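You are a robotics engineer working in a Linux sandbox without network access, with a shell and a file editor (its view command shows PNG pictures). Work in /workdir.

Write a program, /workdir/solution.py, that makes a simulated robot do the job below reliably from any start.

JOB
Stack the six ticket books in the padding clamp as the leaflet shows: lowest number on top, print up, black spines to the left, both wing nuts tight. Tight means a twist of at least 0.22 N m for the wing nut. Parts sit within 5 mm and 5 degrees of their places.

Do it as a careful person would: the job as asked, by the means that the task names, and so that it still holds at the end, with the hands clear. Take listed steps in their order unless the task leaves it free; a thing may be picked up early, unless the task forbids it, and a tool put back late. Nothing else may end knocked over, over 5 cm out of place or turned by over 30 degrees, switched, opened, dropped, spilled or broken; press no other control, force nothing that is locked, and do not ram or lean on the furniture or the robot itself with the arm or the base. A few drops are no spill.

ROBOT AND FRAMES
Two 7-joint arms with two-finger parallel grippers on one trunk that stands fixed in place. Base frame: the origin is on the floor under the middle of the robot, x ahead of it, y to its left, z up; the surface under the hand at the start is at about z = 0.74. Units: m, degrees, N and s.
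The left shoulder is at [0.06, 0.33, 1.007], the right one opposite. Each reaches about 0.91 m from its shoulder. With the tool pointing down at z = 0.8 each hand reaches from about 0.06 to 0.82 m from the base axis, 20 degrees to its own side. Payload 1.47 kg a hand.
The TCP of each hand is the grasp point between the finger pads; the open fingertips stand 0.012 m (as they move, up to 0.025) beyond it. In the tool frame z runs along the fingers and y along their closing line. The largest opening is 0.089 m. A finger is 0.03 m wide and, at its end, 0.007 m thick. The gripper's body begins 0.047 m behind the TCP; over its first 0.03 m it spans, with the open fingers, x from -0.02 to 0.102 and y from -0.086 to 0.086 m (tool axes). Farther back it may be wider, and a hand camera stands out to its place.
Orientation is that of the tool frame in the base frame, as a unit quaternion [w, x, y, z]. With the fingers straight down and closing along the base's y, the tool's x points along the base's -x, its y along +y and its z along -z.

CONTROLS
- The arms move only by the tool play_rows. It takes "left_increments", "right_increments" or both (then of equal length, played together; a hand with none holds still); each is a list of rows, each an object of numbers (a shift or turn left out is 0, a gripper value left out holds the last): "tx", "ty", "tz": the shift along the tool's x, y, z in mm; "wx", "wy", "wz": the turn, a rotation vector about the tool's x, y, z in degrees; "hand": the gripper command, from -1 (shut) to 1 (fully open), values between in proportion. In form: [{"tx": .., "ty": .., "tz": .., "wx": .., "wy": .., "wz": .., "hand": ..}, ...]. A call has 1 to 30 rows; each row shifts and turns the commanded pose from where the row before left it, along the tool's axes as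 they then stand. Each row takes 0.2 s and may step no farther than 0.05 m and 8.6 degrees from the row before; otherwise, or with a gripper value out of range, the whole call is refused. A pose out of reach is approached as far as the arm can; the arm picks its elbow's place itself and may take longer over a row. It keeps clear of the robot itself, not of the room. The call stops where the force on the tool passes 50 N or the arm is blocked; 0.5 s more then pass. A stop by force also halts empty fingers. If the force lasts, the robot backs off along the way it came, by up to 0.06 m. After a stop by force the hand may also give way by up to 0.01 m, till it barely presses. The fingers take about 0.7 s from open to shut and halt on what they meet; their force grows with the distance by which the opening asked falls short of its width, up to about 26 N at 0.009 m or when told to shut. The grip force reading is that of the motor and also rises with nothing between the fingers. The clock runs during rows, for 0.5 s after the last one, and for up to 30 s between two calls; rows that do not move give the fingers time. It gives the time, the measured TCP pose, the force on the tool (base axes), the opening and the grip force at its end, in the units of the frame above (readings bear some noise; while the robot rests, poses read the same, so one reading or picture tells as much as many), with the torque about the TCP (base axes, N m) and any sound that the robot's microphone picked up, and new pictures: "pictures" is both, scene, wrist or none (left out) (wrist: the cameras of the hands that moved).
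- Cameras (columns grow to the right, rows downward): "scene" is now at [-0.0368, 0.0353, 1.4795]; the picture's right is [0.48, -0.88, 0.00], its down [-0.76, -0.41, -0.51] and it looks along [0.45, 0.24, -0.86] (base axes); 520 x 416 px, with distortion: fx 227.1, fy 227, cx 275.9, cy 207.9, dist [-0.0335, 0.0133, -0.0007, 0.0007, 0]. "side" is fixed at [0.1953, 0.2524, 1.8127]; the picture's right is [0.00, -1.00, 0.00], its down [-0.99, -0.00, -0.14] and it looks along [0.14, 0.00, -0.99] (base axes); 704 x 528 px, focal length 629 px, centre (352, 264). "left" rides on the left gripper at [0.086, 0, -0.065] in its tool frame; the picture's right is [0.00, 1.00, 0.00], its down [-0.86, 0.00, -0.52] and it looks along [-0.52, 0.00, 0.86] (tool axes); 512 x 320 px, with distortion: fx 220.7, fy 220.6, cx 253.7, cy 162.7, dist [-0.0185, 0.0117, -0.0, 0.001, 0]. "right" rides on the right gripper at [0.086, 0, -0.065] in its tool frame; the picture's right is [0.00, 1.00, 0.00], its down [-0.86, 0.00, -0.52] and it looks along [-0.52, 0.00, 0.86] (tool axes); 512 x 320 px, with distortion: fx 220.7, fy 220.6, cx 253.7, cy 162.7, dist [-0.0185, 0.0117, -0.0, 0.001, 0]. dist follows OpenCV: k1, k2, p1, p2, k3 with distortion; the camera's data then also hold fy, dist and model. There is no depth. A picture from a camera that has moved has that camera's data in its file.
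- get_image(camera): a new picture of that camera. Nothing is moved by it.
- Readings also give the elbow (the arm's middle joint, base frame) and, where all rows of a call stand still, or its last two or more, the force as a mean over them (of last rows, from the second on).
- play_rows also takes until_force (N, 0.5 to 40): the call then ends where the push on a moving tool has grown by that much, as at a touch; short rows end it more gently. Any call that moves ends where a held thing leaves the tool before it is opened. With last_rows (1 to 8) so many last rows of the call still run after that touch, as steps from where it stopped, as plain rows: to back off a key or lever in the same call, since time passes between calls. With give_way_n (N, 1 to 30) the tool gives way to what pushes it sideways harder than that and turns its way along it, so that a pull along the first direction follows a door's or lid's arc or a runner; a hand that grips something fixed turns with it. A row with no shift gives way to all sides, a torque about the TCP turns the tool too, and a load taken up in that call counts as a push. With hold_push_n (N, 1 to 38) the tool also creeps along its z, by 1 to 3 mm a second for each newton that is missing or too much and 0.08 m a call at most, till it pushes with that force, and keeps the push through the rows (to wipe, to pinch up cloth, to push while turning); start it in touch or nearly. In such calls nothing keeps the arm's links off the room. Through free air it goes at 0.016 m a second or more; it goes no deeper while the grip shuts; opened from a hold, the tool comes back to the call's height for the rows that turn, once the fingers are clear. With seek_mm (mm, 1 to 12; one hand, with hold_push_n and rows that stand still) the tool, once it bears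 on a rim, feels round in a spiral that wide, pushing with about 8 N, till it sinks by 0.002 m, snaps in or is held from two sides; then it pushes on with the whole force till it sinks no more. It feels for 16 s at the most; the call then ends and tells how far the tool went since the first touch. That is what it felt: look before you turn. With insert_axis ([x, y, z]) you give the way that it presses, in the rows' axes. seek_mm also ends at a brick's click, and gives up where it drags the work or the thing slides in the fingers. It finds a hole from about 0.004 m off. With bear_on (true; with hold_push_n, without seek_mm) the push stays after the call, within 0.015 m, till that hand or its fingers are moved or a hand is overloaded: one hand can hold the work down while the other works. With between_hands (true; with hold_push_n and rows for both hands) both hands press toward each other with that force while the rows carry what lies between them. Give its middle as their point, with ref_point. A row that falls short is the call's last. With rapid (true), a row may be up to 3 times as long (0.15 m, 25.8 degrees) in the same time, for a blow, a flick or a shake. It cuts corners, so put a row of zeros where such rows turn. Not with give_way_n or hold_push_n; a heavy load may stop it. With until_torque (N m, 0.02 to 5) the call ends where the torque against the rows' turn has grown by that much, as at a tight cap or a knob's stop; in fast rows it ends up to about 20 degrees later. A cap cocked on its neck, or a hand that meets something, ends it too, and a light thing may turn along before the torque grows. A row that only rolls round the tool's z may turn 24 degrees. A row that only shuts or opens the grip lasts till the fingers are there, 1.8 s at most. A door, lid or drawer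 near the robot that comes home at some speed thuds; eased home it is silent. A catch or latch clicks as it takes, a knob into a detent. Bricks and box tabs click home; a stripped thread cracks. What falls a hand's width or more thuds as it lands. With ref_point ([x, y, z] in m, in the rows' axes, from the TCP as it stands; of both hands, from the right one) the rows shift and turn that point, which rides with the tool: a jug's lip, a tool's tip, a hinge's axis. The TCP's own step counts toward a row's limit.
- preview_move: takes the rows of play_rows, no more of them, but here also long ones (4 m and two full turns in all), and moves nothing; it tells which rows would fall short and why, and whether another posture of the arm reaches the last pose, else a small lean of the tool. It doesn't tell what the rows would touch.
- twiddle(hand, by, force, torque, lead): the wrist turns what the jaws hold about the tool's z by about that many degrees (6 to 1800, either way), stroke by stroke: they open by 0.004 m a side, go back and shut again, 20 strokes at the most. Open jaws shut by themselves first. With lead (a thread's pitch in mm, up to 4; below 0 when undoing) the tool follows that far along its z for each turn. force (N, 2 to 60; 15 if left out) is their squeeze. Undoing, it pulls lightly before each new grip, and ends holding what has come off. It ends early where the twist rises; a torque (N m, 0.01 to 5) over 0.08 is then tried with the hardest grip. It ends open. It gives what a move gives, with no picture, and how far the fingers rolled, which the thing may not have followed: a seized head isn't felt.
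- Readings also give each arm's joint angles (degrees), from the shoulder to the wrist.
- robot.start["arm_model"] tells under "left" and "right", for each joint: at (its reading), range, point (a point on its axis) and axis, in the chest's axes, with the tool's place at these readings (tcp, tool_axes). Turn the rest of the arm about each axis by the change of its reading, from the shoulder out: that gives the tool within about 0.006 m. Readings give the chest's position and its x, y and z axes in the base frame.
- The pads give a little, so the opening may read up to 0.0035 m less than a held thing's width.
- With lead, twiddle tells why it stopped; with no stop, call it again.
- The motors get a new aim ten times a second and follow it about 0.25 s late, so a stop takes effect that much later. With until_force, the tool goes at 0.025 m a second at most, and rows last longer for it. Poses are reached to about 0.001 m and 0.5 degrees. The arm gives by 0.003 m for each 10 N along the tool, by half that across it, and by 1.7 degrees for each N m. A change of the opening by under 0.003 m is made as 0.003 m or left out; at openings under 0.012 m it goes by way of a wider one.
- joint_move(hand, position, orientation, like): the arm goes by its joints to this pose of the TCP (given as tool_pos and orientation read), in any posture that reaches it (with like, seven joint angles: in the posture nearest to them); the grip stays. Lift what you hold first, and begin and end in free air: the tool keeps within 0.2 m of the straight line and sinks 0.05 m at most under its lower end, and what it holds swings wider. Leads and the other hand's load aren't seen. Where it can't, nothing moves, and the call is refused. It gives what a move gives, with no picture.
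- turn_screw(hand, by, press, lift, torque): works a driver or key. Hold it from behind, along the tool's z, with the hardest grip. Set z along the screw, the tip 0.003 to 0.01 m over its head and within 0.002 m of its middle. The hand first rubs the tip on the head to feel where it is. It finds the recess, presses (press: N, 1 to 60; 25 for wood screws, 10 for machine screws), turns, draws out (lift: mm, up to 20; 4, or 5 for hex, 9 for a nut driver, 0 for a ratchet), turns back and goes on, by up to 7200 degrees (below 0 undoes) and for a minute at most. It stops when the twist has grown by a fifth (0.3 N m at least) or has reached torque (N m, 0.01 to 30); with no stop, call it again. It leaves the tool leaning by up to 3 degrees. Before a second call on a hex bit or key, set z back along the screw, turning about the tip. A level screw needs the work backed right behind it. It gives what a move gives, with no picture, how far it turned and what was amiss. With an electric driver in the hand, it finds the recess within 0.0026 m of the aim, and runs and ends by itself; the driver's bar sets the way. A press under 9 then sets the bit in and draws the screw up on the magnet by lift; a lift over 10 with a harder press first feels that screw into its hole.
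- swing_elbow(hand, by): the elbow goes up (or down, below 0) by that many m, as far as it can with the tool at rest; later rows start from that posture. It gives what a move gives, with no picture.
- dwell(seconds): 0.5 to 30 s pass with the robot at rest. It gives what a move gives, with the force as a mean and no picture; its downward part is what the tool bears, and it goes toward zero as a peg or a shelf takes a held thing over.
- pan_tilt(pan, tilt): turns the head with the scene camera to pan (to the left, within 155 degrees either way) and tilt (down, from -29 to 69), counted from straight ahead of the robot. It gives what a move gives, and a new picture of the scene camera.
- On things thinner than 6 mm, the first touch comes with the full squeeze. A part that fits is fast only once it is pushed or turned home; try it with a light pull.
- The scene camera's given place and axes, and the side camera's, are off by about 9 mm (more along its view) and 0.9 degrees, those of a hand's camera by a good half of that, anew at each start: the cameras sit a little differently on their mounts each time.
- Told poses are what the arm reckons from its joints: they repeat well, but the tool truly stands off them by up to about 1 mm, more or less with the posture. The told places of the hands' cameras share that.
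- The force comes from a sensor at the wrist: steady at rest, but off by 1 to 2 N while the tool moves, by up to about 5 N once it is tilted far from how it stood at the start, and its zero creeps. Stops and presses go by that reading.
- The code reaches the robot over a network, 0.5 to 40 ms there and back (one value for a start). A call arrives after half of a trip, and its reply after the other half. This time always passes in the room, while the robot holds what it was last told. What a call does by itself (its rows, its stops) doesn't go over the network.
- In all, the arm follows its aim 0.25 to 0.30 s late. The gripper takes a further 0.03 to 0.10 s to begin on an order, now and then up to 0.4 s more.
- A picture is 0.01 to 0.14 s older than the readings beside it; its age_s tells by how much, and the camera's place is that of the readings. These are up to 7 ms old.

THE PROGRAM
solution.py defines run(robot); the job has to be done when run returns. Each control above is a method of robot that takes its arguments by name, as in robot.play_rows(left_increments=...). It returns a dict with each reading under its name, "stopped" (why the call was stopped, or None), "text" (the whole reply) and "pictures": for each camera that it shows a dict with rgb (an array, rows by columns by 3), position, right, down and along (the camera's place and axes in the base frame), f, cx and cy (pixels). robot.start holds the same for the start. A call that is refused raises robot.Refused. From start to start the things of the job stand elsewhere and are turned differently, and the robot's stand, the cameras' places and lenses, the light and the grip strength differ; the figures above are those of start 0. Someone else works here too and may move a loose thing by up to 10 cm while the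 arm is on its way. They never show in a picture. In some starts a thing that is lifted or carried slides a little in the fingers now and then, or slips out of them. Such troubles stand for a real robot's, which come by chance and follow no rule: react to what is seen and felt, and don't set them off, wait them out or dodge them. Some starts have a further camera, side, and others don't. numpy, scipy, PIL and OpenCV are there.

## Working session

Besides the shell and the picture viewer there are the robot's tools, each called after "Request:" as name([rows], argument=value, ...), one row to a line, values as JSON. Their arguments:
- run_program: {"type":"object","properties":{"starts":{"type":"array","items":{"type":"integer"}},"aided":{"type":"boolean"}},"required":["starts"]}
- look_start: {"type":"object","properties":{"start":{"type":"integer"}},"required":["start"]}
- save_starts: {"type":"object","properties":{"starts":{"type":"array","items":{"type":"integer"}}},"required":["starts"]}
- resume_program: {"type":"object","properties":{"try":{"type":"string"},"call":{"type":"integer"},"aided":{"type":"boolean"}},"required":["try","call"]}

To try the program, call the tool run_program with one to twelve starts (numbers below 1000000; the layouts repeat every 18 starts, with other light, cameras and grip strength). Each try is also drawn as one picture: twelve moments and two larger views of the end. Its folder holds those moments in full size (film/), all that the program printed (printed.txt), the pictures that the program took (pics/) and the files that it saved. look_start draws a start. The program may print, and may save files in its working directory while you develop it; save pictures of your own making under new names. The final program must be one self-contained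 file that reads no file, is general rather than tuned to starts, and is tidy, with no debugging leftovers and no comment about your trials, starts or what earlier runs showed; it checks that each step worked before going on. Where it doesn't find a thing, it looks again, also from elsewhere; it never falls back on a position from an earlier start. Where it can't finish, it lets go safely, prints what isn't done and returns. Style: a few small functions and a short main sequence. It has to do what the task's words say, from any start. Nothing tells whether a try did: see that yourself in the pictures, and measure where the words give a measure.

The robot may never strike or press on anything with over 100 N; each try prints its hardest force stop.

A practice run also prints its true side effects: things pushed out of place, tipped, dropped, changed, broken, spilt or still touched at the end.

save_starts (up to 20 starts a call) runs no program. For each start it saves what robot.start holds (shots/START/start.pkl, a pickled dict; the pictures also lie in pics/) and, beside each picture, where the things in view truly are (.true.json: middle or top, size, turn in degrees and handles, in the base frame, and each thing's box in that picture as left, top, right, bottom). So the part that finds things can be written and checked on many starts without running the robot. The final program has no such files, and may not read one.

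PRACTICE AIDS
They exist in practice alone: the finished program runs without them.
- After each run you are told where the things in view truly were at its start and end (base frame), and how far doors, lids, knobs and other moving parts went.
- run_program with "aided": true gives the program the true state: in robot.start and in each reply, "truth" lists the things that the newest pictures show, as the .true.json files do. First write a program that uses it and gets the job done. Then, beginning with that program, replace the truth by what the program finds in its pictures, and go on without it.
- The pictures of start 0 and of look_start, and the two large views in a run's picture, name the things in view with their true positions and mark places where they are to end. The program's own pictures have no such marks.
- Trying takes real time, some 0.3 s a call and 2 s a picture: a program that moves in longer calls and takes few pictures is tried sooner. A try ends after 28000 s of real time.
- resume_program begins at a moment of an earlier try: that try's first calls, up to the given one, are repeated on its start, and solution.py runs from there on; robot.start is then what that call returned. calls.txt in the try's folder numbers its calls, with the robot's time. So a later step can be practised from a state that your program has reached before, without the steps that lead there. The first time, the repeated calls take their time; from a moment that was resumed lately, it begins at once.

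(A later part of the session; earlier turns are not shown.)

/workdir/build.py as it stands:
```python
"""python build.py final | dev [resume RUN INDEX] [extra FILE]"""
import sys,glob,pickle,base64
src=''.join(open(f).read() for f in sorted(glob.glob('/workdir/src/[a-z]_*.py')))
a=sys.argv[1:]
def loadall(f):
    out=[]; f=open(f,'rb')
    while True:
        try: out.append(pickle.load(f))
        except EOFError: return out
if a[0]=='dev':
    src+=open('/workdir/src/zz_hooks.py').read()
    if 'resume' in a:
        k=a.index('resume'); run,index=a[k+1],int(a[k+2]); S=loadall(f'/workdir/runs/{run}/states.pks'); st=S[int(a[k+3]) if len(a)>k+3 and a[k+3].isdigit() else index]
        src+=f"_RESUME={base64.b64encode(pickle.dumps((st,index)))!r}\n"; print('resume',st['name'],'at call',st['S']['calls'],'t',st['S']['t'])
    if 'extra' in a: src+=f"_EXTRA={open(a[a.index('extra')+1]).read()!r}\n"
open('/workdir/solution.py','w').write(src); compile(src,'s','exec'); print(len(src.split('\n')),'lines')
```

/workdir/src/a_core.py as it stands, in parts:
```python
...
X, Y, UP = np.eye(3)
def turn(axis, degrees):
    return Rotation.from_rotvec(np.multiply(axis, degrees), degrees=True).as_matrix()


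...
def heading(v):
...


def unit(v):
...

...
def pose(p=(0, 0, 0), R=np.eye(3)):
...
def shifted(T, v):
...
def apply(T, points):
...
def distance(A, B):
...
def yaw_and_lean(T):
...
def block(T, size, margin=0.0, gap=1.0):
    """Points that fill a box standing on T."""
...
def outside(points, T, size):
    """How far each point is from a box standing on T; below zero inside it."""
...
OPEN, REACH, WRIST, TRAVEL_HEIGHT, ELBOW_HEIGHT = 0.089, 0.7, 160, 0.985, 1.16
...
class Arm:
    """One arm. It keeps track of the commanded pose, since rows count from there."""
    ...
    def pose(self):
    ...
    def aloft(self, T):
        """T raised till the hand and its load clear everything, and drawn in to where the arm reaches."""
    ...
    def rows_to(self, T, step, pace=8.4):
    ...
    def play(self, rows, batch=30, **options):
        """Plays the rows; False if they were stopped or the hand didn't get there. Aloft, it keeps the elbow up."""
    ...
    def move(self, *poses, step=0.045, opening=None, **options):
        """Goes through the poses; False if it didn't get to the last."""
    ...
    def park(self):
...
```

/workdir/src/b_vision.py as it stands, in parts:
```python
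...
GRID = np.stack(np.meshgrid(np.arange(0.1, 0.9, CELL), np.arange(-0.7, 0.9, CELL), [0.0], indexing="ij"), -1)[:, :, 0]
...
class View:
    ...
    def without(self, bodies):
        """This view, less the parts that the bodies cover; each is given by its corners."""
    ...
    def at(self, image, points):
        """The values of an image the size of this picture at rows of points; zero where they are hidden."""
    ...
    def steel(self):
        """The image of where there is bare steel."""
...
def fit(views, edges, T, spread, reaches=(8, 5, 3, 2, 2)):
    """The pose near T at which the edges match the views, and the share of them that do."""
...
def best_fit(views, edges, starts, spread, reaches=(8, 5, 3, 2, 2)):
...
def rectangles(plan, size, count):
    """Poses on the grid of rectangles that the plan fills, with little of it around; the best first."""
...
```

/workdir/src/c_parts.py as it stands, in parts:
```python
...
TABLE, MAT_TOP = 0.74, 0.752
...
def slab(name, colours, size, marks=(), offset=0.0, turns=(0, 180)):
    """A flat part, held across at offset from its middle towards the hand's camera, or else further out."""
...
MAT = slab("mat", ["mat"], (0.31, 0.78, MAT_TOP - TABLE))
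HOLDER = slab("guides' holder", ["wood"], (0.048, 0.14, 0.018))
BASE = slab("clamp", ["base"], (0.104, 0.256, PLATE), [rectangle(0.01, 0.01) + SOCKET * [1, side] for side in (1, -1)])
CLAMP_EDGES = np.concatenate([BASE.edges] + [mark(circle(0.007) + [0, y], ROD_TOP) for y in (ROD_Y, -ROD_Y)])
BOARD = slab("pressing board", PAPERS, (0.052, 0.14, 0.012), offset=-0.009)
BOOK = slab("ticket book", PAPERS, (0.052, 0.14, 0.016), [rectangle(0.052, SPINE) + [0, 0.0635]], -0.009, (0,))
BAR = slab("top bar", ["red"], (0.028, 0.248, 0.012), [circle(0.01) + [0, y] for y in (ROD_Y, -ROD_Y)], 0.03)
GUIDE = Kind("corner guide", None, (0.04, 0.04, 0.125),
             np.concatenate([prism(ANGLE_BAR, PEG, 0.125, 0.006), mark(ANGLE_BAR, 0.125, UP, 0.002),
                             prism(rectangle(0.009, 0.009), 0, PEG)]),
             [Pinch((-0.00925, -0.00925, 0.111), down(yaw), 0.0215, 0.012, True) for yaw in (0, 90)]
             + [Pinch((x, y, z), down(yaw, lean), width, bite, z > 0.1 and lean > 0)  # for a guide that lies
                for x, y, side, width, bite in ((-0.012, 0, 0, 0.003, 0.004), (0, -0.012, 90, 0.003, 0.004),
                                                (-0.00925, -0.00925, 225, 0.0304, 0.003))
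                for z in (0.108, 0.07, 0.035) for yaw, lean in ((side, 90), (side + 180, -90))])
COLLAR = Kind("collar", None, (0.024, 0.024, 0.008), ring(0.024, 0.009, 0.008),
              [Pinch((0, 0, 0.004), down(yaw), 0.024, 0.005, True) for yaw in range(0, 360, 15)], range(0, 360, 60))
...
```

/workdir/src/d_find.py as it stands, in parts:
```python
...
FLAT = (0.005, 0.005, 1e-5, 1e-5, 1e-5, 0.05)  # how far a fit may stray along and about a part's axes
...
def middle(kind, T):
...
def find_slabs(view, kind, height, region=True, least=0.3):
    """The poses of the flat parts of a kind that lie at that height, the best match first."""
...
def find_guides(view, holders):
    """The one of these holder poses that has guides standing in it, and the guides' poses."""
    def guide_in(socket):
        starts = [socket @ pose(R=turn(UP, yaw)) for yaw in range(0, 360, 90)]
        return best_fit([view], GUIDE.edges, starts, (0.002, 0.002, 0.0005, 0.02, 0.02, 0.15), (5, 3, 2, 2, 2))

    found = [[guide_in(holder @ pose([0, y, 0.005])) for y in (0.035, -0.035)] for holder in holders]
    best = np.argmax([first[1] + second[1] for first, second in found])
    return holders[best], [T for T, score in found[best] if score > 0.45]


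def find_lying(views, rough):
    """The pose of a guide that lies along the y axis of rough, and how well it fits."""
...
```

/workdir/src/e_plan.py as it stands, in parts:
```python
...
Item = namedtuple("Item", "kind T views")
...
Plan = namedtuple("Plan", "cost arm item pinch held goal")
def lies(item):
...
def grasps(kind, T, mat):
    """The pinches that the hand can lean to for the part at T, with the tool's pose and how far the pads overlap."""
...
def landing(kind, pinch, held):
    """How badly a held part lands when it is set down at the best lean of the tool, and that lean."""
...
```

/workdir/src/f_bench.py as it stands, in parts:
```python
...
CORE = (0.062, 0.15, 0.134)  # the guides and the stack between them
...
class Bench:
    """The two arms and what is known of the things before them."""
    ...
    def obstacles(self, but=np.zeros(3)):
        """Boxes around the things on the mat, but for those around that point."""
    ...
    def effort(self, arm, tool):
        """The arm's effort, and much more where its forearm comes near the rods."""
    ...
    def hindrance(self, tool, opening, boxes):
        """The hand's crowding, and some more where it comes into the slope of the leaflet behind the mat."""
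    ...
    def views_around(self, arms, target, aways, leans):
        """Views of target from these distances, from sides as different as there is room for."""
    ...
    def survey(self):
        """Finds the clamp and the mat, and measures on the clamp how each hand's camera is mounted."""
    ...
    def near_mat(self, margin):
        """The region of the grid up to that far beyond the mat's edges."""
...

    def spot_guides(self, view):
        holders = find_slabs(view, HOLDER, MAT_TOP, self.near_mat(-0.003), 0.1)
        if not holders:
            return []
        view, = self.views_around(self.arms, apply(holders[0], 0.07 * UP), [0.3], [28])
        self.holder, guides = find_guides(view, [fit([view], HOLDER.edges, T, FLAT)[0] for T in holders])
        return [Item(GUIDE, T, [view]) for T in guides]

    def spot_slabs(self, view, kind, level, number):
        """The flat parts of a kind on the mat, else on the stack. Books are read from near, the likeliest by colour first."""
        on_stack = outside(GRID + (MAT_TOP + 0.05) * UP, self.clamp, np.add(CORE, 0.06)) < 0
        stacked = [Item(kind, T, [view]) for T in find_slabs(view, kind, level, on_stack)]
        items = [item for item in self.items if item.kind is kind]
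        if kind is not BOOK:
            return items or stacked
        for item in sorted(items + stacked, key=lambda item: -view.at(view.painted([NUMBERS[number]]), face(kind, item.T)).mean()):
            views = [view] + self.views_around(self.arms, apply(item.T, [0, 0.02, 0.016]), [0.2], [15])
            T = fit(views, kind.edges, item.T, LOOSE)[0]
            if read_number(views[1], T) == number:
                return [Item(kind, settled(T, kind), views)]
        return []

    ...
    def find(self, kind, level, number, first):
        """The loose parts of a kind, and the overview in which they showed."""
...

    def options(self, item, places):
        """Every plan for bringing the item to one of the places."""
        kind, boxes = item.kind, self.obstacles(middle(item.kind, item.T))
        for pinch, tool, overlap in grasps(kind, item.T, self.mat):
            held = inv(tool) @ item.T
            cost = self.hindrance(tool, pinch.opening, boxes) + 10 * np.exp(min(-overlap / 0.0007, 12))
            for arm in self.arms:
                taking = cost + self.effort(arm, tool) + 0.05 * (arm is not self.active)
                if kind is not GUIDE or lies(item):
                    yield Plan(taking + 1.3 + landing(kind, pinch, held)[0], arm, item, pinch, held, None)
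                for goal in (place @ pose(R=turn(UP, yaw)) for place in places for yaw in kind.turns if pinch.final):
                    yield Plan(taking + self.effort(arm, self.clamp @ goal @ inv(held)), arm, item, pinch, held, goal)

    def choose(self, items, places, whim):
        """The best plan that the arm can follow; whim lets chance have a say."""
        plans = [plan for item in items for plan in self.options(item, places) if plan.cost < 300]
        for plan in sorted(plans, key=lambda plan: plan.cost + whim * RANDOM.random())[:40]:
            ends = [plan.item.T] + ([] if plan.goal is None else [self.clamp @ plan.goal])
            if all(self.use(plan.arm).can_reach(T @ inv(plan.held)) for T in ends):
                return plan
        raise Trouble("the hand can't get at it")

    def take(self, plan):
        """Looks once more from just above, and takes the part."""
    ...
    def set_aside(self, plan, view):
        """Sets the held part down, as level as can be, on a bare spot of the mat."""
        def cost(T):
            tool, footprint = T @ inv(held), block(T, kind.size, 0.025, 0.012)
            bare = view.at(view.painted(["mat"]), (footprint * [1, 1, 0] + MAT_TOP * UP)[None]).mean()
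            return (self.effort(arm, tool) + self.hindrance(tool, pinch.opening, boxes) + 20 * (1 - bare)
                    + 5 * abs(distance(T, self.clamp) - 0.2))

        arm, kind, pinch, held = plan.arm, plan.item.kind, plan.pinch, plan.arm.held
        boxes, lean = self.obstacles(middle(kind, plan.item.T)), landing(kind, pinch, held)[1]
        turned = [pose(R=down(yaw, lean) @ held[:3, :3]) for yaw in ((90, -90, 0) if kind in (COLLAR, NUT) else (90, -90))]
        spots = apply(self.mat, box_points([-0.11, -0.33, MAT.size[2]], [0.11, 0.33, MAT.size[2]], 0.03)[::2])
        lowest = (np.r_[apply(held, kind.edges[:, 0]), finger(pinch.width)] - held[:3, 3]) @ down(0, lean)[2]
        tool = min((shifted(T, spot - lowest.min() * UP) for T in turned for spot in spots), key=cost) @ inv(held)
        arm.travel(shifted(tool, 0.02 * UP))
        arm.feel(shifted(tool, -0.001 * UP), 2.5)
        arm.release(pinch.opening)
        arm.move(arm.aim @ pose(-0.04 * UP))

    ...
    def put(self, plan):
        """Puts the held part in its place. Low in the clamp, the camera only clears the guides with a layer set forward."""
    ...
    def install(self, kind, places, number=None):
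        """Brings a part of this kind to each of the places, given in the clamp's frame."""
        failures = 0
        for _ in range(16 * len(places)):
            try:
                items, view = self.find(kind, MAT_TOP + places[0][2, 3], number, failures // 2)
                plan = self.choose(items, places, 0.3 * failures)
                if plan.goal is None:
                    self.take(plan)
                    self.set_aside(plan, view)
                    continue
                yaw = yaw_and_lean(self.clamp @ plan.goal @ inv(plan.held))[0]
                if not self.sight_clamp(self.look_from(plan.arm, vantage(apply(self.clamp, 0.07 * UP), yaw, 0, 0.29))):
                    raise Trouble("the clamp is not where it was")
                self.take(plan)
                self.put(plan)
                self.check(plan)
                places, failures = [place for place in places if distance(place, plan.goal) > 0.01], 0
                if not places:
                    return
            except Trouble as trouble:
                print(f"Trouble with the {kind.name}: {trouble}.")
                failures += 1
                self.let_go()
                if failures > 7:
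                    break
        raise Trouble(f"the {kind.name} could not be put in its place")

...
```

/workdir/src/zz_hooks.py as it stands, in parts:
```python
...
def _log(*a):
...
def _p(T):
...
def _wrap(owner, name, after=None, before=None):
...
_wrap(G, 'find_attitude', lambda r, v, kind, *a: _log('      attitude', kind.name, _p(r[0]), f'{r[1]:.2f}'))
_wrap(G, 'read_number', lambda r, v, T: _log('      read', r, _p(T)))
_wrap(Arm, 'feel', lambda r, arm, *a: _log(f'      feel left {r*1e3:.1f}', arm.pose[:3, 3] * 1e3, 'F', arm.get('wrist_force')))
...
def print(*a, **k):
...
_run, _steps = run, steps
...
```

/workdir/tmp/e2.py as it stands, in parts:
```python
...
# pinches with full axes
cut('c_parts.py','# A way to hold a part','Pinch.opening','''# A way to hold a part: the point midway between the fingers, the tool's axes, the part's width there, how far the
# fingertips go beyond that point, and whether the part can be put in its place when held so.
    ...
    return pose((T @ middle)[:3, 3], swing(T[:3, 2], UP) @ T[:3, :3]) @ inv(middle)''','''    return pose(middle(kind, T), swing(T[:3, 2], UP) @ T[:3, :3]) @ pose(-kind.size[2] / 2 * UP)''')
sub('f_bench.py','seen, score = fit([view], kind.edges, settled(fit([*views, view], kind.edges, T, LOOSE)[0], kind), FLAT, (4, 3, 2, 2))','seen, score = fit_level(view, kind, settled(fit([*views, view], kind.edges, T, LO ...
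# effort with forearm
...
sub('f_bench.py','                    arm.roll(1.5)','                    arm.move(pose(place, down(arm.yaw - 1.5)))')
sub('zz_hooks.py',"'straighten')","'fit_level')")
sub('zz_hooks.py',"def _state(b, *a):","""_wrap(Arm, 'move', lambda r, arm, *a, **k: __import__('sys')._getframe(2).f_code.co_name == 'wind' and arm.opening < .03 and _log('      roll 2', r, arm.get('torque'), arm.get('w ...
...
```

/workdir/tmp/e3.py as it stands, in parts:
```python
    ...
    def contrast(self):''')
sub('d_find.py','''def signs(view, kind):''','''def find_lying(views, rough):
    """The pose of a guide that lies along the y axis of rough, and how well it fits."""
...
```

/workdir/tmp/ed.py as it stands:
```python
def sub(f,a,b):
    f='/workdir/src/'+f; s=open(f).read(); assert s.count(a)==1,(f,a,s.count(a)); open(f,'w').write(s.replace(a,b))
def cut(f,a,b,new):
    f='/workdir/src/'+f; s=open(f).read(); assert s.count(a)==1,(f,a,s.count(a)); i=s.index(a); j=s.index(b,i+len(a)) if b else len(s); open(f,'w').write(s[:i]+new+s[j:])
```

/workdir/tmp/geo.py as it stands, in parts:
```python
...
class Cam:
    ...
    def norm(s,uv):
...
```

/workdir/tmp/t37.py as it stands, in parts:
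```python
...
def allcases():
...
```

```bash
cd /workdir && cat > tmp/e1.py <<'EOF'
from ed import *
sub('c_parts.py','''                for x, y, side, width, bite in ((-0.012, 0, 0, 0.003, 0.004), (0, -0.012, 90, 0.003, 0.004),
                                                (-0.00925, -0.00925, 225, 0.0304, 0.003))
''','''                for x, y, side, width, bite in ((-0.012, 0, 0, 0.003, 0.004), (0, -0.012, 90, 0.003, 0.004),
                                                (0, -0.00925, 180, 0.0215, 0.006), (-0.00925, 0, 270, 0.0215, 0.006),
                                                (-0.00925, -0.00925, 225, 0.0304, 0.003))
''')
sub('c_parts.py','''BASE = slab(''','''HOLES = [[pose([0, y, 0.005], turn(UP, yaw)) for yaw in range(0, 360, 90)] for y in (0.035, -0.035)]  # a guide's poses in it
BASE = slab(''')
cut('d_find.py','''    def guide_in(socket):''','''    best = np.argmax(''','''    spread = (0.002, 0.002, 0.0005, 0.02, 0.02, 0.15)
    found = [[best_fit([view], GUIDE.edges, holder @ hole, spread, (5, 3, 2, 2, 2)) for hole in HOLES] for holder in holders]
''')
cut('f_bench.py','''    def spot_guides(self, view):''','''    def spot_slabs(''','''    def spot_guides(self, view):
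        """The guides that stand in their holder, else one that has fallen."""
        holders, views = find_slabs(view, HOLDER, MAT_TOP, self.near_mat(-0.003), 0.1), []
        if holders:
            views = self.views_around(self.arms, apply(holders[0], 0.07 * UP), [0.3], [28])
            holder, guides = find_guides(views[0], [fit(views, HOLDER.edges, T, FLAT)[0] for T in holders])
            if guides:
                self.holder = holder
                return [Item(GUIDE, T, views) for T in guides]
        if self.holder is None:
            return []
        view = view.without([block(self.clamp, CORE)])
        for rough in rectangles(view.at(view.steel(), GRID + 0.77 * UP) * self.near_mat(0.05), (0.021, 0.12), 3):
            near = self.views_around(self.arms, apply(rough, 0.77 * UP), (0.28, 0.24, 0.22), (0, 20))
            T, score = find_lying(near, shifted(rough, 0.77 * UP))
            if score > 0.5:
                self.holder = best_fit(views + near, HOLDER.edges, [self.holder, *holders], FLAT)[0]
                return [Item(GUIDE, T, near)]
        return []

''')
cut('f_bench.py','''    def options(self, item, places):''','''    def choose(''','''    def options(self, item, places):
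        """Every plan for bringing the item to one of the places; a guide that lies goes back to its holder first."""
        kind, boxes = item.kind, self.obstacles(middle(item.kind, item.T))
        if lies(item):
            places = inv(self.clamp) @ self.holder @ np.concatenate(HOLES)
        for pinch, tool, overlap in grasps(kind, item.T, self.mat):
            held = inv(tool) @ item.T
            cost = self.hindrance(tool, pinch.opening, boxes) + 10 * np.exp(min(-overlap / 0.0007, 12))
            for arm in self.arms:
                taking = cost + self.effort(arm, tool) + 0.05 * (arm is not self.active)
                if kind is not GUIDE or lies(item):
                    yield Plan(taking + 1.3 + landing(kind, pinch, held)[0], arm, item, pinch, held, None)
                for goal in (place @ pose(R=turn(UP, yaw)) for place in places for yaw in kind.turns if pinch.final):
                    end = self.clamp @ goal @ inv(held)
                    putting = self.effort(arm, end) + (self.hindrance(end, OPEN, boxes) if lies(item) else 0)
                    yield Plan(taking + putting, arm, item, pinch, held, goal)

''')
sub('f_bench.py','''                    self.set_aside(plan, view)
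                    continue
''','''                    self.set_aside(plan, view)
                    continue
                if lies(plan.item):
                    self.take(plan)
                    self.put(plan)
                    continue
''')
sub('zz_hooks.py',"_wrap(G, 'read_number'","_wrap(G, 'find_lying', lambda r, *a: _log('      lying', _p(r[0]), f'roll {heading(r[0][2,:3]):.0f} {r[1]:.2f}'))\n_wrap(G, 'find_guides', lambda r, *a: _log('      standing', _p(r[0]), [_p(T) for T in r[1]]))\n_wrap(G, 'read_number'")
EOF
cd tmp && python e1.py && cd .. && cat > tmp/t39.py <<'EOF'
from t37 import *
from dev import _p
import pickle
for name,r,t,over,near,b in allcases():
    if name=='3': continue
    reg=outside(GRID,b['mat']@pose(-UP),np.add(MAT.size,2*UP))<0.05
    for n in over:
        v=r[n].without([block(b['clamp'],CORE)]); c=rectangles(v.at(v.steel(),GRID+0.77*UP)*reg,(0.021,0.12),4)
        c=[T for T in c if min(norm((T[:3,3]-x)[:2]) for x in t)<.03]
        if c: break
    views=[r[n] for n in near]
    T,score=find_lying(views,shifted(min(c,key=lambda T:norm((T[:3,3]-t[0])[:2])),.77*UP))
    B=Bench.__new__(Bench); B.__dict__.update(b); B.arms=[]
    for d in r.S[0]['arms']:
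        a=Arm.__new__(Arm); a.__dict__.update(d); B.arms.append(a)
    B.active=B.arms[0]; v=r[over[0]].without([block(B.clamp,CORE)])
    if B.holder is None: B.holder=find_slabs(v,HOLDER,MAT_TOP,B.near_mat(-.003),.1)[0]
    B.items=[Item(o,T_,[v]) for o in (BOARD,BOOK,BAR) for T_ in find_slabs(v,o,MAT_TOP,B.near_mat(.15))]
    h=B.holder; B.holder=best_fit(views,HOLDER.edges,[h],FLAT)[0]
    plans=sorted(B.options(Item(GUIDE,T,views),None),key=lambda p:p.cost)
    print(name,f'{score:.2f} roll {heading(T[2,:3]):.0f} dir {heading(T[:3,2]):.0f}',_p(T),'holder',_p(h),(B.holder-h)[:2,3]*1e3)
    for p in [plans[0]]+[q for q in plans if (q.goal is None)!=(plans[0].goal is None)][:1]:
        print(f'     {p.cost:.2f} {p.arm.side} w{p.pinch.width} z{p.pinch.centre[2]}', 'ASIDE' if p.goal is None else f'yaw {yaw_and_lean(B.clamp@p.goal@inv(p.held))[0]:.0f}')
EOF
python tmp/t39.py
```

```text
18/0 0.75 roll 45 dir 170 (500.4 27.0 778.0 y-97.5 t87.3) holder (530.0 5.7 752.0 y-0.2 t0.0) [ 0.32 -0.74]
     1.44 left w0.0304 z0.07 ASIDE
     2.44 right w0.0304 z0.108 yaw 45
19/0 0.77 roll 61 dir 169 (567.3 -115.9 780.8 y-100.1 t87.6) holder (581.0 -94.6 752.0 y-0.1 t0.0) [ 0.22 -0.48]
     1.49 right w0.0304 z0.07 ASIDE
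     65.20 right w0.0304 z0.108 yaw 45
20/0 0.74 roll -180 dir 175 (505.2 -23.3 756.9 y4.7 t91.9) holder (529.5 -95.2 752.0 y-0.1 t0.0) [ 0.4  -0.81]
     103.58 left w0.003 z0.035 ASIDE
     163.64 right w0.003 z0.108 yaw 90
23/0 0.68 roll -91 dir -132 (578.0 22.5 776.6 y138.1 t95.1) holder (580.3 4.9 752.0 y-0.1 t0.0) [ 0.08 -0.02]
     0.17 left w0.003 z0.108 yaw -0
     1.37 left w0.003 z0.035 ASIDE
26/1 0.79 roll 48 dir 144 (519.6 40.9 787.0 y-130.5 t95.6) holder (530.0 4.9 752.0 y-0.2 t0.0) [ 0.26 -0.76]
     2.43 left w0.0304 z0.035 ASIDE
     162755.02 right w0.0304 z0.108 yaw 45
27/0 0.77 roll 45 dir -174 (552.0 6.4 778.0 y-80.8 t87.0) holder (580.1 -44.8 752.0 y0.4 t0.0) [0.46 0.39]
     1.45 left w0.0304 z0.07 ASIDE
     1.87 left w0.0304 z0.108 yaw 45
30/0 0.64 roll 45 dir 171 (516.6 117.4 777.6 y-103.9 t95.1) holder (530.6 55.3 752.0 y-0.1 t0.0) [ 0.25 -0.05]
     1.45 left w0.0304 z0.035 ASIDE
     162756.53 right w0.0304 z0.108 yaw 45
31/0 0.64 roll 90 dir 171 (556.1 27.3 774.6 y-99.4 t91.7) holder (574.4 55.2 752.0 y5.1 t0.0) [4.81 0.14]
     0.09 right w0.0215 z0.108 yaw -0
     1.31 left w0.0215 z0.108 ASIDE
31/1 0.74 roll 18 dir 176 (561.4 112.2 778.3 y-101.5 t92.4) holder (578.7 55.1 752.0 y-0.0 t0.0) [ 0.53 -0.64]
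     0.12 right w0.0215 z0.108 yaw -0
     1.31 left w0.0215 z0.07 ASIDE
10 0.44 roll 44 dir 127 (595.7 -61.1 773.7 y-145.1 t92.2) holder (633.0 -43.8 752.0 y0.5 t0.0) [-2.96 -1.24]
     1.48 left w0.0304 z0.07 ASIDE
     162755.04 right w0.0304 z0.108 yaw 46
```

```bash
cd /workdir && cat > tmp/e1.py <<'EOF'
from ed import *
sub('f_bench.py','''        """Sets the held part down, as level as can be, on a bare spot of the mat."""''','''        """Sets the held part down on a bare spot of the mat: as level as can be, a guide with its top away from the clamp."""''')
sub('f_bench.py','''+ 5 * abs(distance(T, self.clamp) - 0.2))''','''+ 5 * abs(distance(T, self.clamp) - 0.2) + 10 * max(0, (self.clamp - T)[:3, 3] @ T[:3, 2]) * (kind is GUIDE))''')
EOF
cd tmp && python e1.py && cd .. && cat > tmp/ex_drop2.py <<'EOF'
def _run(robot):
    b = Bench(robot); b.survey()
    rng = np.random.default_rng(int(abs(robot.start['left_tool_pos'][0] * 1e4 + robot.start['pictures']['left']['rgb'].sum())))
    places = next(_steps())[1]
    items, view = b.find(GUIDE, 0, None, 0)
    plan = b.choose(items, places, 0); b.take(plan); arm = plan.arm
    up = shifted(arm.aim, rng.uniform(.04, .16) * UP); there = b.clamp @ plan.goal @ inv(arm.held)
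    way = unit((there[:3, 3] - up[:3, 3]) * [1, 1, 0]) @ turn(UP, rng.uniform(-30, 30))
    rows = arm.rows_to(up, .045) + arm.rows_to(shifted(up, way * .09), .03)
    rows[-rng.integers(3, 6)]['hand'] = 0.0
    arm.play(rows); arm.held = None; arm.move(arm.aloft(arm.aim))
    try: b.install(GUIDE, places)
    except Trouble as t: print('FAILED', t)
    b.active.park()
EOF
python build.py dev extra tmp/ex_drop2.py
```

```text
1223 lines
```

Request:
run_program(starts=[18,19,20,23,26,27,30,31], aided=true)

```text
start 18: the program ran to its end; ended at 424 s after 245 calls; force stops 0; side effects: none; picture: runs/029_start18/film.png
truly, at the start (base frame, m): corner guide middle [0.522, 0.048, 0.819], turned -90.0 degrees; corner guide middle [0.523, -0.022, 0.819], turned -90.0 degrees; orange ticket book middle [0.279, 0.569, 0.76], turned -89.0 degrees; blue ticket book middle [0.372, 0.0, 0.76], turned -90.0 degrees; green ticket book middle [0.451, 0.48, 0.76], turned -90.0 degrees; pink ticket book middle [0.372, 0.48, 0.76], turned -90.0 degrees; yellow ticket book middle [0.292, -0.021, 0.76], turned 98.0 degrees; white ticket book middle [0.53, 0.48, 0.76], turned -90.0 degrees; pressing board middle [0.451, 0.0, 0.758], turned -90.0 degrees; pressing board middle [0.47, 0.24, 0.758], turned -90.0 degrees; top bar middle [0.531, 0.24, 0.758], turned -90.0 degrees; steel collar middle [0.512, 0.603, 0.756], turned 109.0 degrees; steel collar middle [0.25, 0.092, 0.751], turned -55.0 degrees; wing nut middle [0.414, 0.615, 0.763], turned -146.0 degrees; wing nut middle [0.473, -0.13, 0.763], turned -13.0 degrees; padding clamp base middle [0.367, 0.24, 0.839], turned -90.0 degrees
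truly, at the end (base frame, m): corner guide middle [0.473, 0.09, 0.757], turned -86.0 degrees; corner guide middle [0.388, 0.176, 0.823], turned -90.0 degrees; orange ticket book middle [0.279, 0.569, 0.76], turned -89.0 degrees; blue ticket book middle [0.372, 0.0, 0.76], turned -90.0 degrees; green ticket book middle [0.451, 0.48, 0.76], turned -90.0 degrees; pink ticket book middle [0.372, 0.48, 0.76], turned -90.0 degrees; yellow ticket book middle [0.292, -0.021, 0.76], turned 98.0 degrees; white ticket book middle [0.53, 0.48, 0.76], turned -90.0 degrees; pressing board middle [0.451, 0.0, 0.758], turned -90.0 degrees; pressing board middle [0.47, 0.24, 0.758], turned -90.0 degrees; top bar middle [0.531, 0.24, 0.758], turned -90.0 degrees; steel collar middle [0.512, 0.603, 0.756], turned 109.0 degrees; steel collar middle [0.25, 0.092, 0.751], turned -55.0 degrees; wing nut middle [0.414, 0.615, 0.763], turned -146.0 degrees; wing nut middle [0.473, -0.13, 0.763], turned -13.0 degrees; padding clamp base middle [0.367, 0.24, 0.839], turned -90.0 degrees
[98] Trouble with the corner guide: something is in the fingers' way.
[124] Trouble with the corner guide: something is in the fingers' way.
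[141] Trouble with the corner guide: it is not where it was.
[173] Trouble with the corner guide: it is not where it was.
[189] Trouble with the corner guide: the hand can't get at it.
[206] Trouble with the corner guide: the hand can't get at it.
[224] Trouble with the corner guide: the hand can't get at it.
[242] Trouble with the corner guide: the hand can't get at it.
[244] FAILED the corner guide could not be put in its place
sim 424s calls 245 views 63 real 301s cpu 50s

start 19: the program ran to its end; ended at 785 s after 426 calls; force stops 0; side effects: none; picture: runs/029_start19/film.png
truly, at the start (base frame, m): corner guide middle [0.573, -0.052, 0.819], turned -90.0 degrees; corner guide middle [0.573, -0.122, 0.819], turned -90.0 degrees; orange ticket book middle [0.344, 0.38, 0.76], turned -90.0 degrees; blue ticket book middle [0.423, -0.087, 0.76], turned -86.0 degrees; green ticket book middle [0.501, 0.38, 0.76], turned -90.0 degrees; pink ticket book middle [0.422, 0.38, 0.76], turned -90.0 degrees; yellow ticket book middle [0.344, -0.1, 0.76], turned -90.0 degrees; white ticket book middle [0.58, 0.38, 0.76], turned -90.0 degrees; pressing board middle [0.501, -0.1, 0.758], turned -90.0 degrees; pressing board middle [0.52, 0.14, 0.758], turned -90.0 degrees; top bar middle [0.581, 0.14, 0.758], turned -90.0 degrees; steel collar middle [0.507, 0.479, 0.756], turned -148.0 degrees; steel collar middle [0.556, -0.182, 0.756], turned -179.0 degrees; wing nut middle [0.372, 0.5, 0.763], turned 35.0 degrees; wing nut middle [0.455, -0.225, 0.763], turned -164.0 degrees; padding clamp base middle [0.417, 0.14, 0.839], turned -90.0 degrees
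truly, at the end (base frame, m): corner guide middle [0.438, 0.075, 0.823], turned -90.0 degrees; corner guide middle [0.534, -0.047, 0.757], turned -173.0 degrees; orange ticket book middle [0.344, 0.38, 0.76], turned -90.0 degrees; blue ticket book middle [0.423, -0.087, 0.76], turned -86.0 degrees; green ticket book middle [0.501, 0.38, 0.76], turned -90.0 degrees; pink ticket book middle [0.422, 0.38, 0.76], turned -90.0 degrees; yellow ticket book middle [0.344, -0.1, 0.76], turned -90.0 degrees; white ticket book middle [0.58, 0.38, 0.76], turned -90.0 degrees; pressing board middle [0.495, -0.101, 0.758], turned -85.0 degrees; pressing board middle [0.52, 0.14, 0.758], turned -90.0 degrees; top bar middle [0.581, 0.14, 0.758], turned -90.0 degrees; steel collar middle [0.507, 0.479, 0.756], turned -148.0 degrees; steel collar middle [0.556, -0.182, 0.756], turned -179.0 degrees; wing nut middle [0.372, 0.5, 0.763], turned 35.0 degrees; wing nut middle [0.455, -0.225, 0.763], turned -164.0 degrees
[71] Trouble with the corner guide: it is not where it was.
[101] Trouble with the corner guide: the fingers missed it.
[129] Trouble with the corner guide: something is in the fingers' way.
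[157] Trouble with the corner guide: something is in the fingers' way.
[179] Trouble with the corner guide: the hand can't get at it.
[234] Trouble with the corner guide: the fingers missed it.
[263] Trouble with the corner guide: the fingers missed it.
[284] Trouble with the corner guide: the hand can't get at it.
[306] Trouble with the corner guide: the hand can't get at it.
[336] Trouble with the corner guide: the fingers missed it.
[356] Trouble with the corner guide: the hand can't get at it.
[393] Trouble with the corner guide: the fingers missed it.
[423] Trouble with the corner guide: the fingers missed it.
[425] FAILED the corner guide could not be put in its place
sim 785s calls 426 views 92 real 535s cpu 74s

start 20: the program ran to its end; ended at 730 s after 419 calls; force stops 0; side effects: none; picture: runs/029_start20/film.png
truly, at the start (base frame, m): corner guide middle [0.523, -0.053, 0.819], turned -90.0 degrees; corner guide middle [0.523, -0.123, 0.819], turned -90.0 degrees; orange ticket book middle [0.267, 0.474, 0.76], turned 82.0 degrees; blue ticket book middle [0.372, -0.1, 0.76], turned -90.0 degrees; green ticket book middle [0.451, 0.38, 0.76], turned -90.0 degrees; pink ticket book middle [0.372, 0.38, 0.76], turned -90.0 degrees; yellow ticket book middle [0.294, -0.1, 0.76], turned -90.0 degrees; white ticket book middle [0.544, 0.443, 0.76], turned 95.0 degrees; pressing board middle [0.451, -0.1, 0.758], turned -90.0 degrees; pressing board middle [0.47, 0.14, 0.758], turned -90.0 degrees; top bar middle [0.531, 0.14, 0.758], turned -90.0 degrees; steel collar middle [0.267, 0.235, 0.756], turned 24.0 degrees; steel collar middle [0.575, -0.18, 0.751], turned -57.0 degrees; wing nut middle [0.352, 0.498, 0.763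], turned 0.0 degrees; wing nut middle [0.323, -0.241, 0.763], turned 44.0 degrees; padding clamp base middle [0.367, 0.14, 0.839], turned -90.0 degrees
truly, at the end (base frame, m): corner guide middle [0.314, 0.363, 0.757], turned 180.0 degrees; corner guide middle [0.388, 0.075, 0.823], turned -90.0 degrees; orange ticket book middle [0.267, 0.474, 0.76], turned 82.0 degrees; blue ticket book middle [0.372, -0.1, 0.76], turned -90.0 degrees; green ticket book middle [0.451, 0.38, 0.76], turned -90.0 degrees; pink ticket book middle [0.372, 0.38, 0.76], turned -90.0 degrees; yellow ticket book middle [0.294, -0.1, 0.76], turned -90.0 degrees; white ticket book middle [0.544, 0.443, 0.76], turned 95.0 degrees; pressing board middle [0.454, -0.096, 0.758], turned -90.0 degrees; pressing board middle [0.47, 0.14, 0.758], turned -90.0 degrees; top bar middle [0.531, 0.14, 0.758], turned -90.0 degrees; steel collar middle [0.267, 0.235, 0.756], turned 24.0 degrees; steel collar middle [0.575, -0.18, 0.751], turned -56.0 degrees; wing nut middle [0.352, 0.498, 0.763], turned 0.0 degrees; wing nut middle [0.323, -0.241, 0.763], turned 44.0 degrees
[101] Trouble with the corner guide: the fingers missed it.
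[155] Trouble with the corner guide: something is in the fingers' way.
[182] Trouble with the corner guide: the fingers missed it.
[217] Trouble with the corner guide: something is in the fingers' way.
[258] Trouble with the corner guide: something is in the fingers' way.
[308] Trouble with the corner guide: something is in the fingers' way.
[352] Trouble with the corner guide: the fingers missed it.
[415] Trouble with the corner guide: something is in the fingers' way.
[417] FAILED the corner guide could not be put in its place
sim 730s calls 419 views 95 real 519s cpu 70s

start 23: the program ran to its end; ended at 538 s after 277 calls; force stops 0; side effects: none; picture: runs/029_start23/film.png
truly, at the start (base frame, m): corner guide middle [0.572, 0.048, 0.819], turned -90.0 degrees; corner guide middle [0.573, -0.022, 0.819], turned -90.0 degrees; orange ticket book middle [0.344, 0.48, 0.76], turned -90.0 degrees; blue ticket book middle [0.422, 0.0, 0.76], turned -90.0 degrees; green ticket book middle [0.501, 0.48, 0.76], turned -90.0 degrees; pink ticket book middle [0.422, 0.48, 0.76], turned -90.0 degrees; yellow ticket book middle [0.344, 0.0, 0.76], turned -90.0 degrees; white ticket book middle [0.58, 0.48, 0.76], turned -90.0 degrees; pressing board middle [0.501, 0.0, 0.758], turned -90.0 degrees; pressing board middle [0.52, 0.24, 0.758], turned -90.0 degrees; top bar middle [0.581, 0.24, 0.758], turned -90.0 degrees; steel collar middle [0.457, 0.586, 0.756], turned -25.0 degrees; steel collar middle [0.562, -0.145, 0.756], turned 159.0 degrees; wing nut middle [0.402, 0.598, 0.763], turned 0.0 degrees; wing nut middle [0.419, -0.093, 0.763], turned -178.0 degrees; padding clamp base middle [0.417, 0.24, 0.839], turned -90.0 degrees
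truly, at the end (base frame, m): corner guide middle [0.437, 0.305, 0.823], turned 0.0 degrees; corner guide middle [0.438, 0.175, 0.823], turned -90.0 degrees; orange ticket book middle [0.344, 0.48, 0.76], turned -90.0 degrees; blue ticket book middle [0.422, 0.0, 0.76], turned -90.0 degrees; green ticket book middle [0.501, 0.48, 0.76], turned -90.0 degrees; pink ticket book middle [0.422, 0.48, 0.76], turned -90.0 degrees; yellow ticket book middle [0.344, 0.0, 0.76], turned -90.0 degrees; white ticket book middle [0.58, 0.48, 0.76], turned -90.0 degrees; pressing board middle [0.501, -0.001, 0.758], turned -89.0 degrees; pressing board middle [0.52, 0.24, 0.758], turned -90.0 degrees; top bar middle [0.581, 0.24, 0.758], turned -90.0 degrees; steel collar middle [0.457, 0.586, 0.756], turned -25.0 degrees; steel collar middle [0.562, -0.145, 0.756], turned 159.0 degrees; wing nut middle [0.402, 0.598, 0.763], turned 0.0 degrees; wing nut middle [0.419, -0.093, 0.763], turned -178.0 degrees; padding clamp base middle [0.417, 0.24, 0.839], turned -90.0 degrees
[203] Trouble with the corner guide: it doesn't go in.
sim 538s calls 277 views 60 real 488s cpu 38s

start 26: the program ran to its end; ended at 515 s after 291 calls; force stops 0; side effects: none; picture: runs/029_start26/film.png
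truly, at the start (base frame, m): corner guide middle [0.522, 0.048, 0.819], turned -90.0 degrees; corner guide middle [0.523, -0.022, 0.819], turned -90.0 degrees; orange ticket book middle [0.294, 0.48, 0.76], turned -90.0 degrees; blue ticket book middle [0.372, 0.0, 0.76], turned -90.0 degrees; green ticket book middle [0.451, 0.48, 0.76], turned -90.0 degrees; pink ticket book middle [0.372, 0.48, 0.76], turned -90.0 degrees; yellow ticket book middle [0.294, 0.0, 0.76], turned -90.0 degrees; white ticket book middle [0.53, 0.48, 0.76], turned -90.0 degrees; pressing board middle [0.451, 0.0, 0.758], turned -90.0 degrees; pressing board middle [0.47, 0.24, 0.758], turned -90.0 degrees; top bar middle [0.531, 0.24, 0.758], turned -90.0 degrees; steel collar middle [0.267, 0.601, 0.756], turned -173.0 degrees; steel collar middle [0.522, -0.134, 0.756], turned -93.0 degrees; wing nut middle [0.352, 0.598, 0.763], turned 0.0 degrees; wing nut middle [0.463, -0.129, 0.763], turned 167.0 degrees; padding clamp base middle [0.367, 0.24, 0.839], turned -90.0 degrees
truly, at the end (base frame, m): corner guide middle [0.472, 0.077, 0.762], turned 0.0 degrees; corner guide middle [0.388, 0.176, 0.823], turned -90.0 degrees; orange ticket book middle [0.294, 0.48, 0.76], turned -90.0 degrees; blue ticket book middle [0.372, 0.0, 0.76], turned -90.0 degrees; green ticket book middle [0.451, 0.48, 0.76], turned -90.0 degrees; pink ticket book middle [0.372, 0.48, 0.76], turned -90.0 degrees; yellow ticket book middle [0.294, 0.0, 0.76], turned -90.0 degrees; white ticket book middle [0.53, 0.48, 0.76], turned -90.0 degrees; pressing board middle [0.44, -0.001, 0.758], turned -82.0 degrees; pressing board middle [0.47, 0.24, 0.758], turned -90.0 degrees; top bar middle [0.531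, 0.24, 0.758], turned -90.0 degrees; steel collar middle [0.267, 0.601, 0.756], turned -173.0 degrees; steel collar middle [0.522, -0.134, 0.756], turned -93.0 degrees; wing nut middle [0.352, 0.598, 0.763], turned 0.0 degrees; wing nut middle [0.463, -0.129, 0.763], turned 167.0 degrees; padding clamp base middle [0.367, 0.24, 0.839], turned -90.0 degrees
[128] Trouble with the corner guide: something is in the fingers' way.
[153] Trouble with the corner guide: something is in the fingers' way.
[179] Trouble with the corner guide: something is in the fingers' way.
[206] Trouble with the corner guide: something is in the fingers' way.
[224] Trouble with the corner guide: the hand can't get at it.
[239] Trouble with the corner guide: the hand can't get at it.
[265] Trouble with the corner guide: something is in the fingers' way.
[288] Trouble with the corner guide: something is in the fingers' way.
[290] FAILED the corner guide could not be put in its place
sim 516s calls 291 views 70 real 379s cpu 55s

start 27: the program ran to its end; ended at 608 s after 324 calls; force stops 0; side effects: none; picture: runs/029_start27/film.png
truly, at the start (base frame, m): corner guide middle [0.573, -0.002, 0.819], turned -90.0 degrees; corner guide middle [0.573, -0.072, 0.819], turned -90.0 degrees; orange ticket book middle [0.344, 0.43, 0.76], turned -90.0 degrees; blue ticket book middle [0.422, -0.05, 0.76], turned -90.0 degrees; green ticket book middle [0.501, 0.43, 0.76], turned -90.0 degrees; pink ticket book middle [0.422, 0.43, 0.76], turned -90.0 degrees; yellow ticket book middle [0.344, -0.05, 0.76], turned -90.0 degrees; white ticket book middle [0.58, 0.43, 0.76], turned -90.0 degrees; pressing board middle [0.501, -0.05, 0.758], turned -90.0 degrees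; pressing board middle [0.52, 0.19, 0.758], turned -90.0 degrees; top bar middle [0.581, 0.19, 0.758], turned -90.0 degrees; steel collar middle [0.347, 0.586, 0.752], turned -19.0 degrees; steel collar middle [0.58, -0.166, 0.756], turned 81.0 degrees; wing nut middle [0.433, 0.566, 0.763], turned 146.0 degrees; wing nut middle [0.406, -0.198, 0.763], turned 161.0 degrees; padding clamp base middle [0.417, 0.19, 0.839], turned -90.0 degrees
truly, at the end (base frame, m): corner guide middle [0.505, 0.012, 0.764], turned -115.0 degrees; corner guide middle [0.437, 0.125, 0.823], turned -90.0 degrees; orange ticket book middle [0.344, 0.43, 0.76], turned -90.0 degrees; blue ticket book middle [0.421, -0.055, 0.76], turned -91.0 degrees; green ticket book middle [0.501, 0.43, 0.76], turned -90.0 degrees; pink ticket book middle [0.422, 0.43, 0.76], turned -90.0 degrees; yellow ticket book middle [0.344, -0.05, 0.76], turned -90.0 degrees; white ticket book middle [0.58, 0.43, 0.76], turned -90.0 degrees; pressing board middle [0.497, -0.061, 0.758], turned -92.0 degrees; pressing board middle [0.52, 0.19, 0.758], turned -90.0 degrees; top bar middle [0.581, 0.19, 0.758], turned -90.0 degrees; steel collar middle [0.347, 0.586, 0.752], turned -19.0 degrees; steel collar middle [0.58, -0.166, 0.756], turned 81.0 degrees; wing nut middle [0.433, 0.566, 0.763], turned 146.0 degrees; wing nut middle [0.406, -0.198, 0.763], turned 161.0 degrees
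[117] Trouble with the corner guide: the fingers missed it.
[154] Trouble with the corner guide: the fingers missed it.
[176] Trouble with the corner guide: it is not where it was.
[199] Trouble with the corner guide: it is not where it was.
[227] Trouble with the corner guide: the fingers missed it.
[256] Trouble with the corner guide: the fingers missed it.
[291] Trouble with the corner guide: something is in the fingers' way.
[320] Trouble with the corner guide: the fingers missed it.
[322] FAILED the corner guide could not be put in its place
sim 608s calls 324 views 74 real 423s cpu 54s

start 30: the program ran to its end; ended at 770 s after 436 calls; force stops 0; side effects: none; picture: runs/029_start30/film.png
truly, at the start (base frame, m): corner guide middle [0.522, 0.098, 0.819], turned -90.0 degrees; corner guide middle [0.522, 0.028, 0.819], turned -90.0 degrees; orange ticket book middle [0.294, 0.53, 0.76], turned -90.0 degrees; blue ticket book middle [0.372, 0.05, 0.76], turned -90.0 degrees; green ticket book middle [0.451, 0.53, 0.76], turned -90.0 degrees; pink ticket book middle [0.372, 0.53, 0.76], turned -90.0 degrees; yellow ticket book middle [0.294, 0.05, 0.76], turned -90.0 degrees; white ticket book middle [0.53, 0.53, 0.76], turned -90.0 degrees; pressing board middle [0.526, -0.062, 0.758], turned 153.0 degrees; pressing board middle [0.47, 0.29, 0.758], turned -90.0 degrees; top bar middle [0.531, 0.29, 0.758], turned -90.0 degrees; steel collar middle [0.554, 0.648, 0.756], turned 147.0 degrees; steel collar middle [0.27, 0.183, 0.756], turned -58.0 degrees; wing nut middle [0.352, 0.634, 0.763], turned 68.0 degrees; wing nut middle [0.315, -0.082, 0.763], turned -97.0 degrees; padding clamp base middle [0.367, 0.29, 0.839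], turned -90.0 degrees
truly, at the end (base frame, m): corner guide middle [0.431, 0.069, 0.757], turned -1.0 degrees; corner guide middle [0.388, 0.226, 0.823], turned -90.0 degrees; orange ticket book middle [0.294, 0.53, 0.76], turned -90.0 degrees; blue ticket book middle [0.37, 0.05, 0.76], turned -89.0 degrees; green ticket book middle [0.451, 0.53, 0.76], turned -90.0 degrees; pink ticket book middle [0.372, 0.53, 0.76], turned -90.0 degrees; yellow ticket book middle [0.294, 0.05, 0.76], turned -90.0 degrees; white ticket book middle [0.53, 0.53, 0.76], turned -90.0 degrees; pressing board middle [0.526, -0.062, 0.758], turned 153.0 degrees; pressing board middle [0.47, 0.29, 0.758], turned -90.0 degrees; top bar middle [0.531, 0.29, 0.758], turned -90.0 degrees; steel collar middle [0.554, 0.648, 0.756], turned 147.0 degrees; steel collar middle [0.27, 0.183, 0.756], turned -58.0 degrees; wing nut middle [0.352, 0.634, 0.763], turned 68.0 degrees; wing nut middle [0.315, -0.082, 0.763], turned -97.0 degrees; padding clamp base middle [0.367, 0.29, 0.839], turned -90.0 degrees
[113] Trouble with the corner guide: the fingers missed it.
[132] Trouble with the corner guide: the hand can't get at it.
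[172] Trouble with the corner guide: the hand can't get at it.
[206] Trouble with the corner guide: it is not where it was.
[353] Trouble with the corner guide: the fingers missed it.
[378] Trouble with the corner guide: the fingers missed it.
[406] Trouble with the corner guide: the fingers missed it.
[433] Trouble with the corner guide: something is in the fingers' way.
[435] FAILED the corner guide could not be put in its place
sim 770s calls 436 views 100 real 554s cpu 78s

start 31: the program ran to its end; ended at 342 s after 192 calls; force stops 0; side effects: none; picture: runs/029_start31/film.png
truly, at the start (base frame, m): corner guide middle [0.572, 0.098, 0.819], turned -90.0 degrees; corner guide middle [0.572, 0.028, 0.819], turned -90.0 degrees; orange ticket book middle [0.344, 0.53, 0.76], turned -90.0 degrees; blue ticket book middle [0.474, 0.075, 0.76], turned -9.0 degrees; green ticket book middle [0.501, 0.53, 0.76], turned -90.0 degrees; pink ticket book middle [0.422, 0.53, 0.76], turned -90.0 degrees; yellow ticket book middle [0.344, 0.05, 0.76], turned -90.0 degrees; white ticket book middle [0.58, 0.53, 0.76], turned -90.0 degrees; pressing board middle [0.579, -0.088, 0.758], turned 165.0 degrees; pressing board middle [0.52, 0.29, 0.758], turned -90.0 degrees; top bar middle [0.581, 0.29, 0.758], turned -90.0 degrees; steel collar middle [0.615, 0.635, 0.756], turned -136.0 degrees; steel collar middle [0.329, -0.072, 0.756], turned 83.0 degrees; wing nut middle [0.414, 0.658, 0.763], turned -154.0 degrees; wing nut middle [0.423, -0.079, 0.763], turned 77.0 degrees; padding clamp base middle [0.417, 0.29, 0.839], turned -90.0 degrees
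truly, at the end (base frame, m): corner guide middle [0.438, 0.355, 0.823], turned 0.0 degrees; corner guide middle [0.438, 0.225, 0.823], turned -90.0 degrees; orange ticket book middle [0.344, 0.53, 0.76], turned -90.0 degrees; blue ticket book middle [0.474, 0.075, 0.76], turned -9.0 degrees; green ticket book middle [0.501, 0.53, 0.76], turned -90.0 degrees; pink ticket book middle [0.422, 0.53, 0.76], turned -90.0 degrees; yellow ticket book middle [0.344, 0.05, 0.76], turned -90.0 degrees; white ticket book middle [0.58, 0.53, 0.76], turned -90.0 degrees; pressing board middle [0.579, -0.088, 0.758], turned 165.0 degrees; pressing board middle [0.52, 0.29, 0.758], turned -90.0 degrees; top bar middle [0.581, 0.29, 0.758], turned -90.0 degrees; steel collar middle [0.615, 0.635, 0.756], turned -136.0 degrees; steel collar middle [0.329, -0.072, 0.756], turned 83.0 degrees; wing nut middle [0.414, 0.658, 0.763], turned -154.0 degrees; wing nut middle [0.425, -0.079, 0.763], turned 77.0 degrees; padding clamp base middle [0.417, 0.29, 0.839], turned -90.0 degrees
sim 342s calls 192 views 41 real 264s cpu 31s
```

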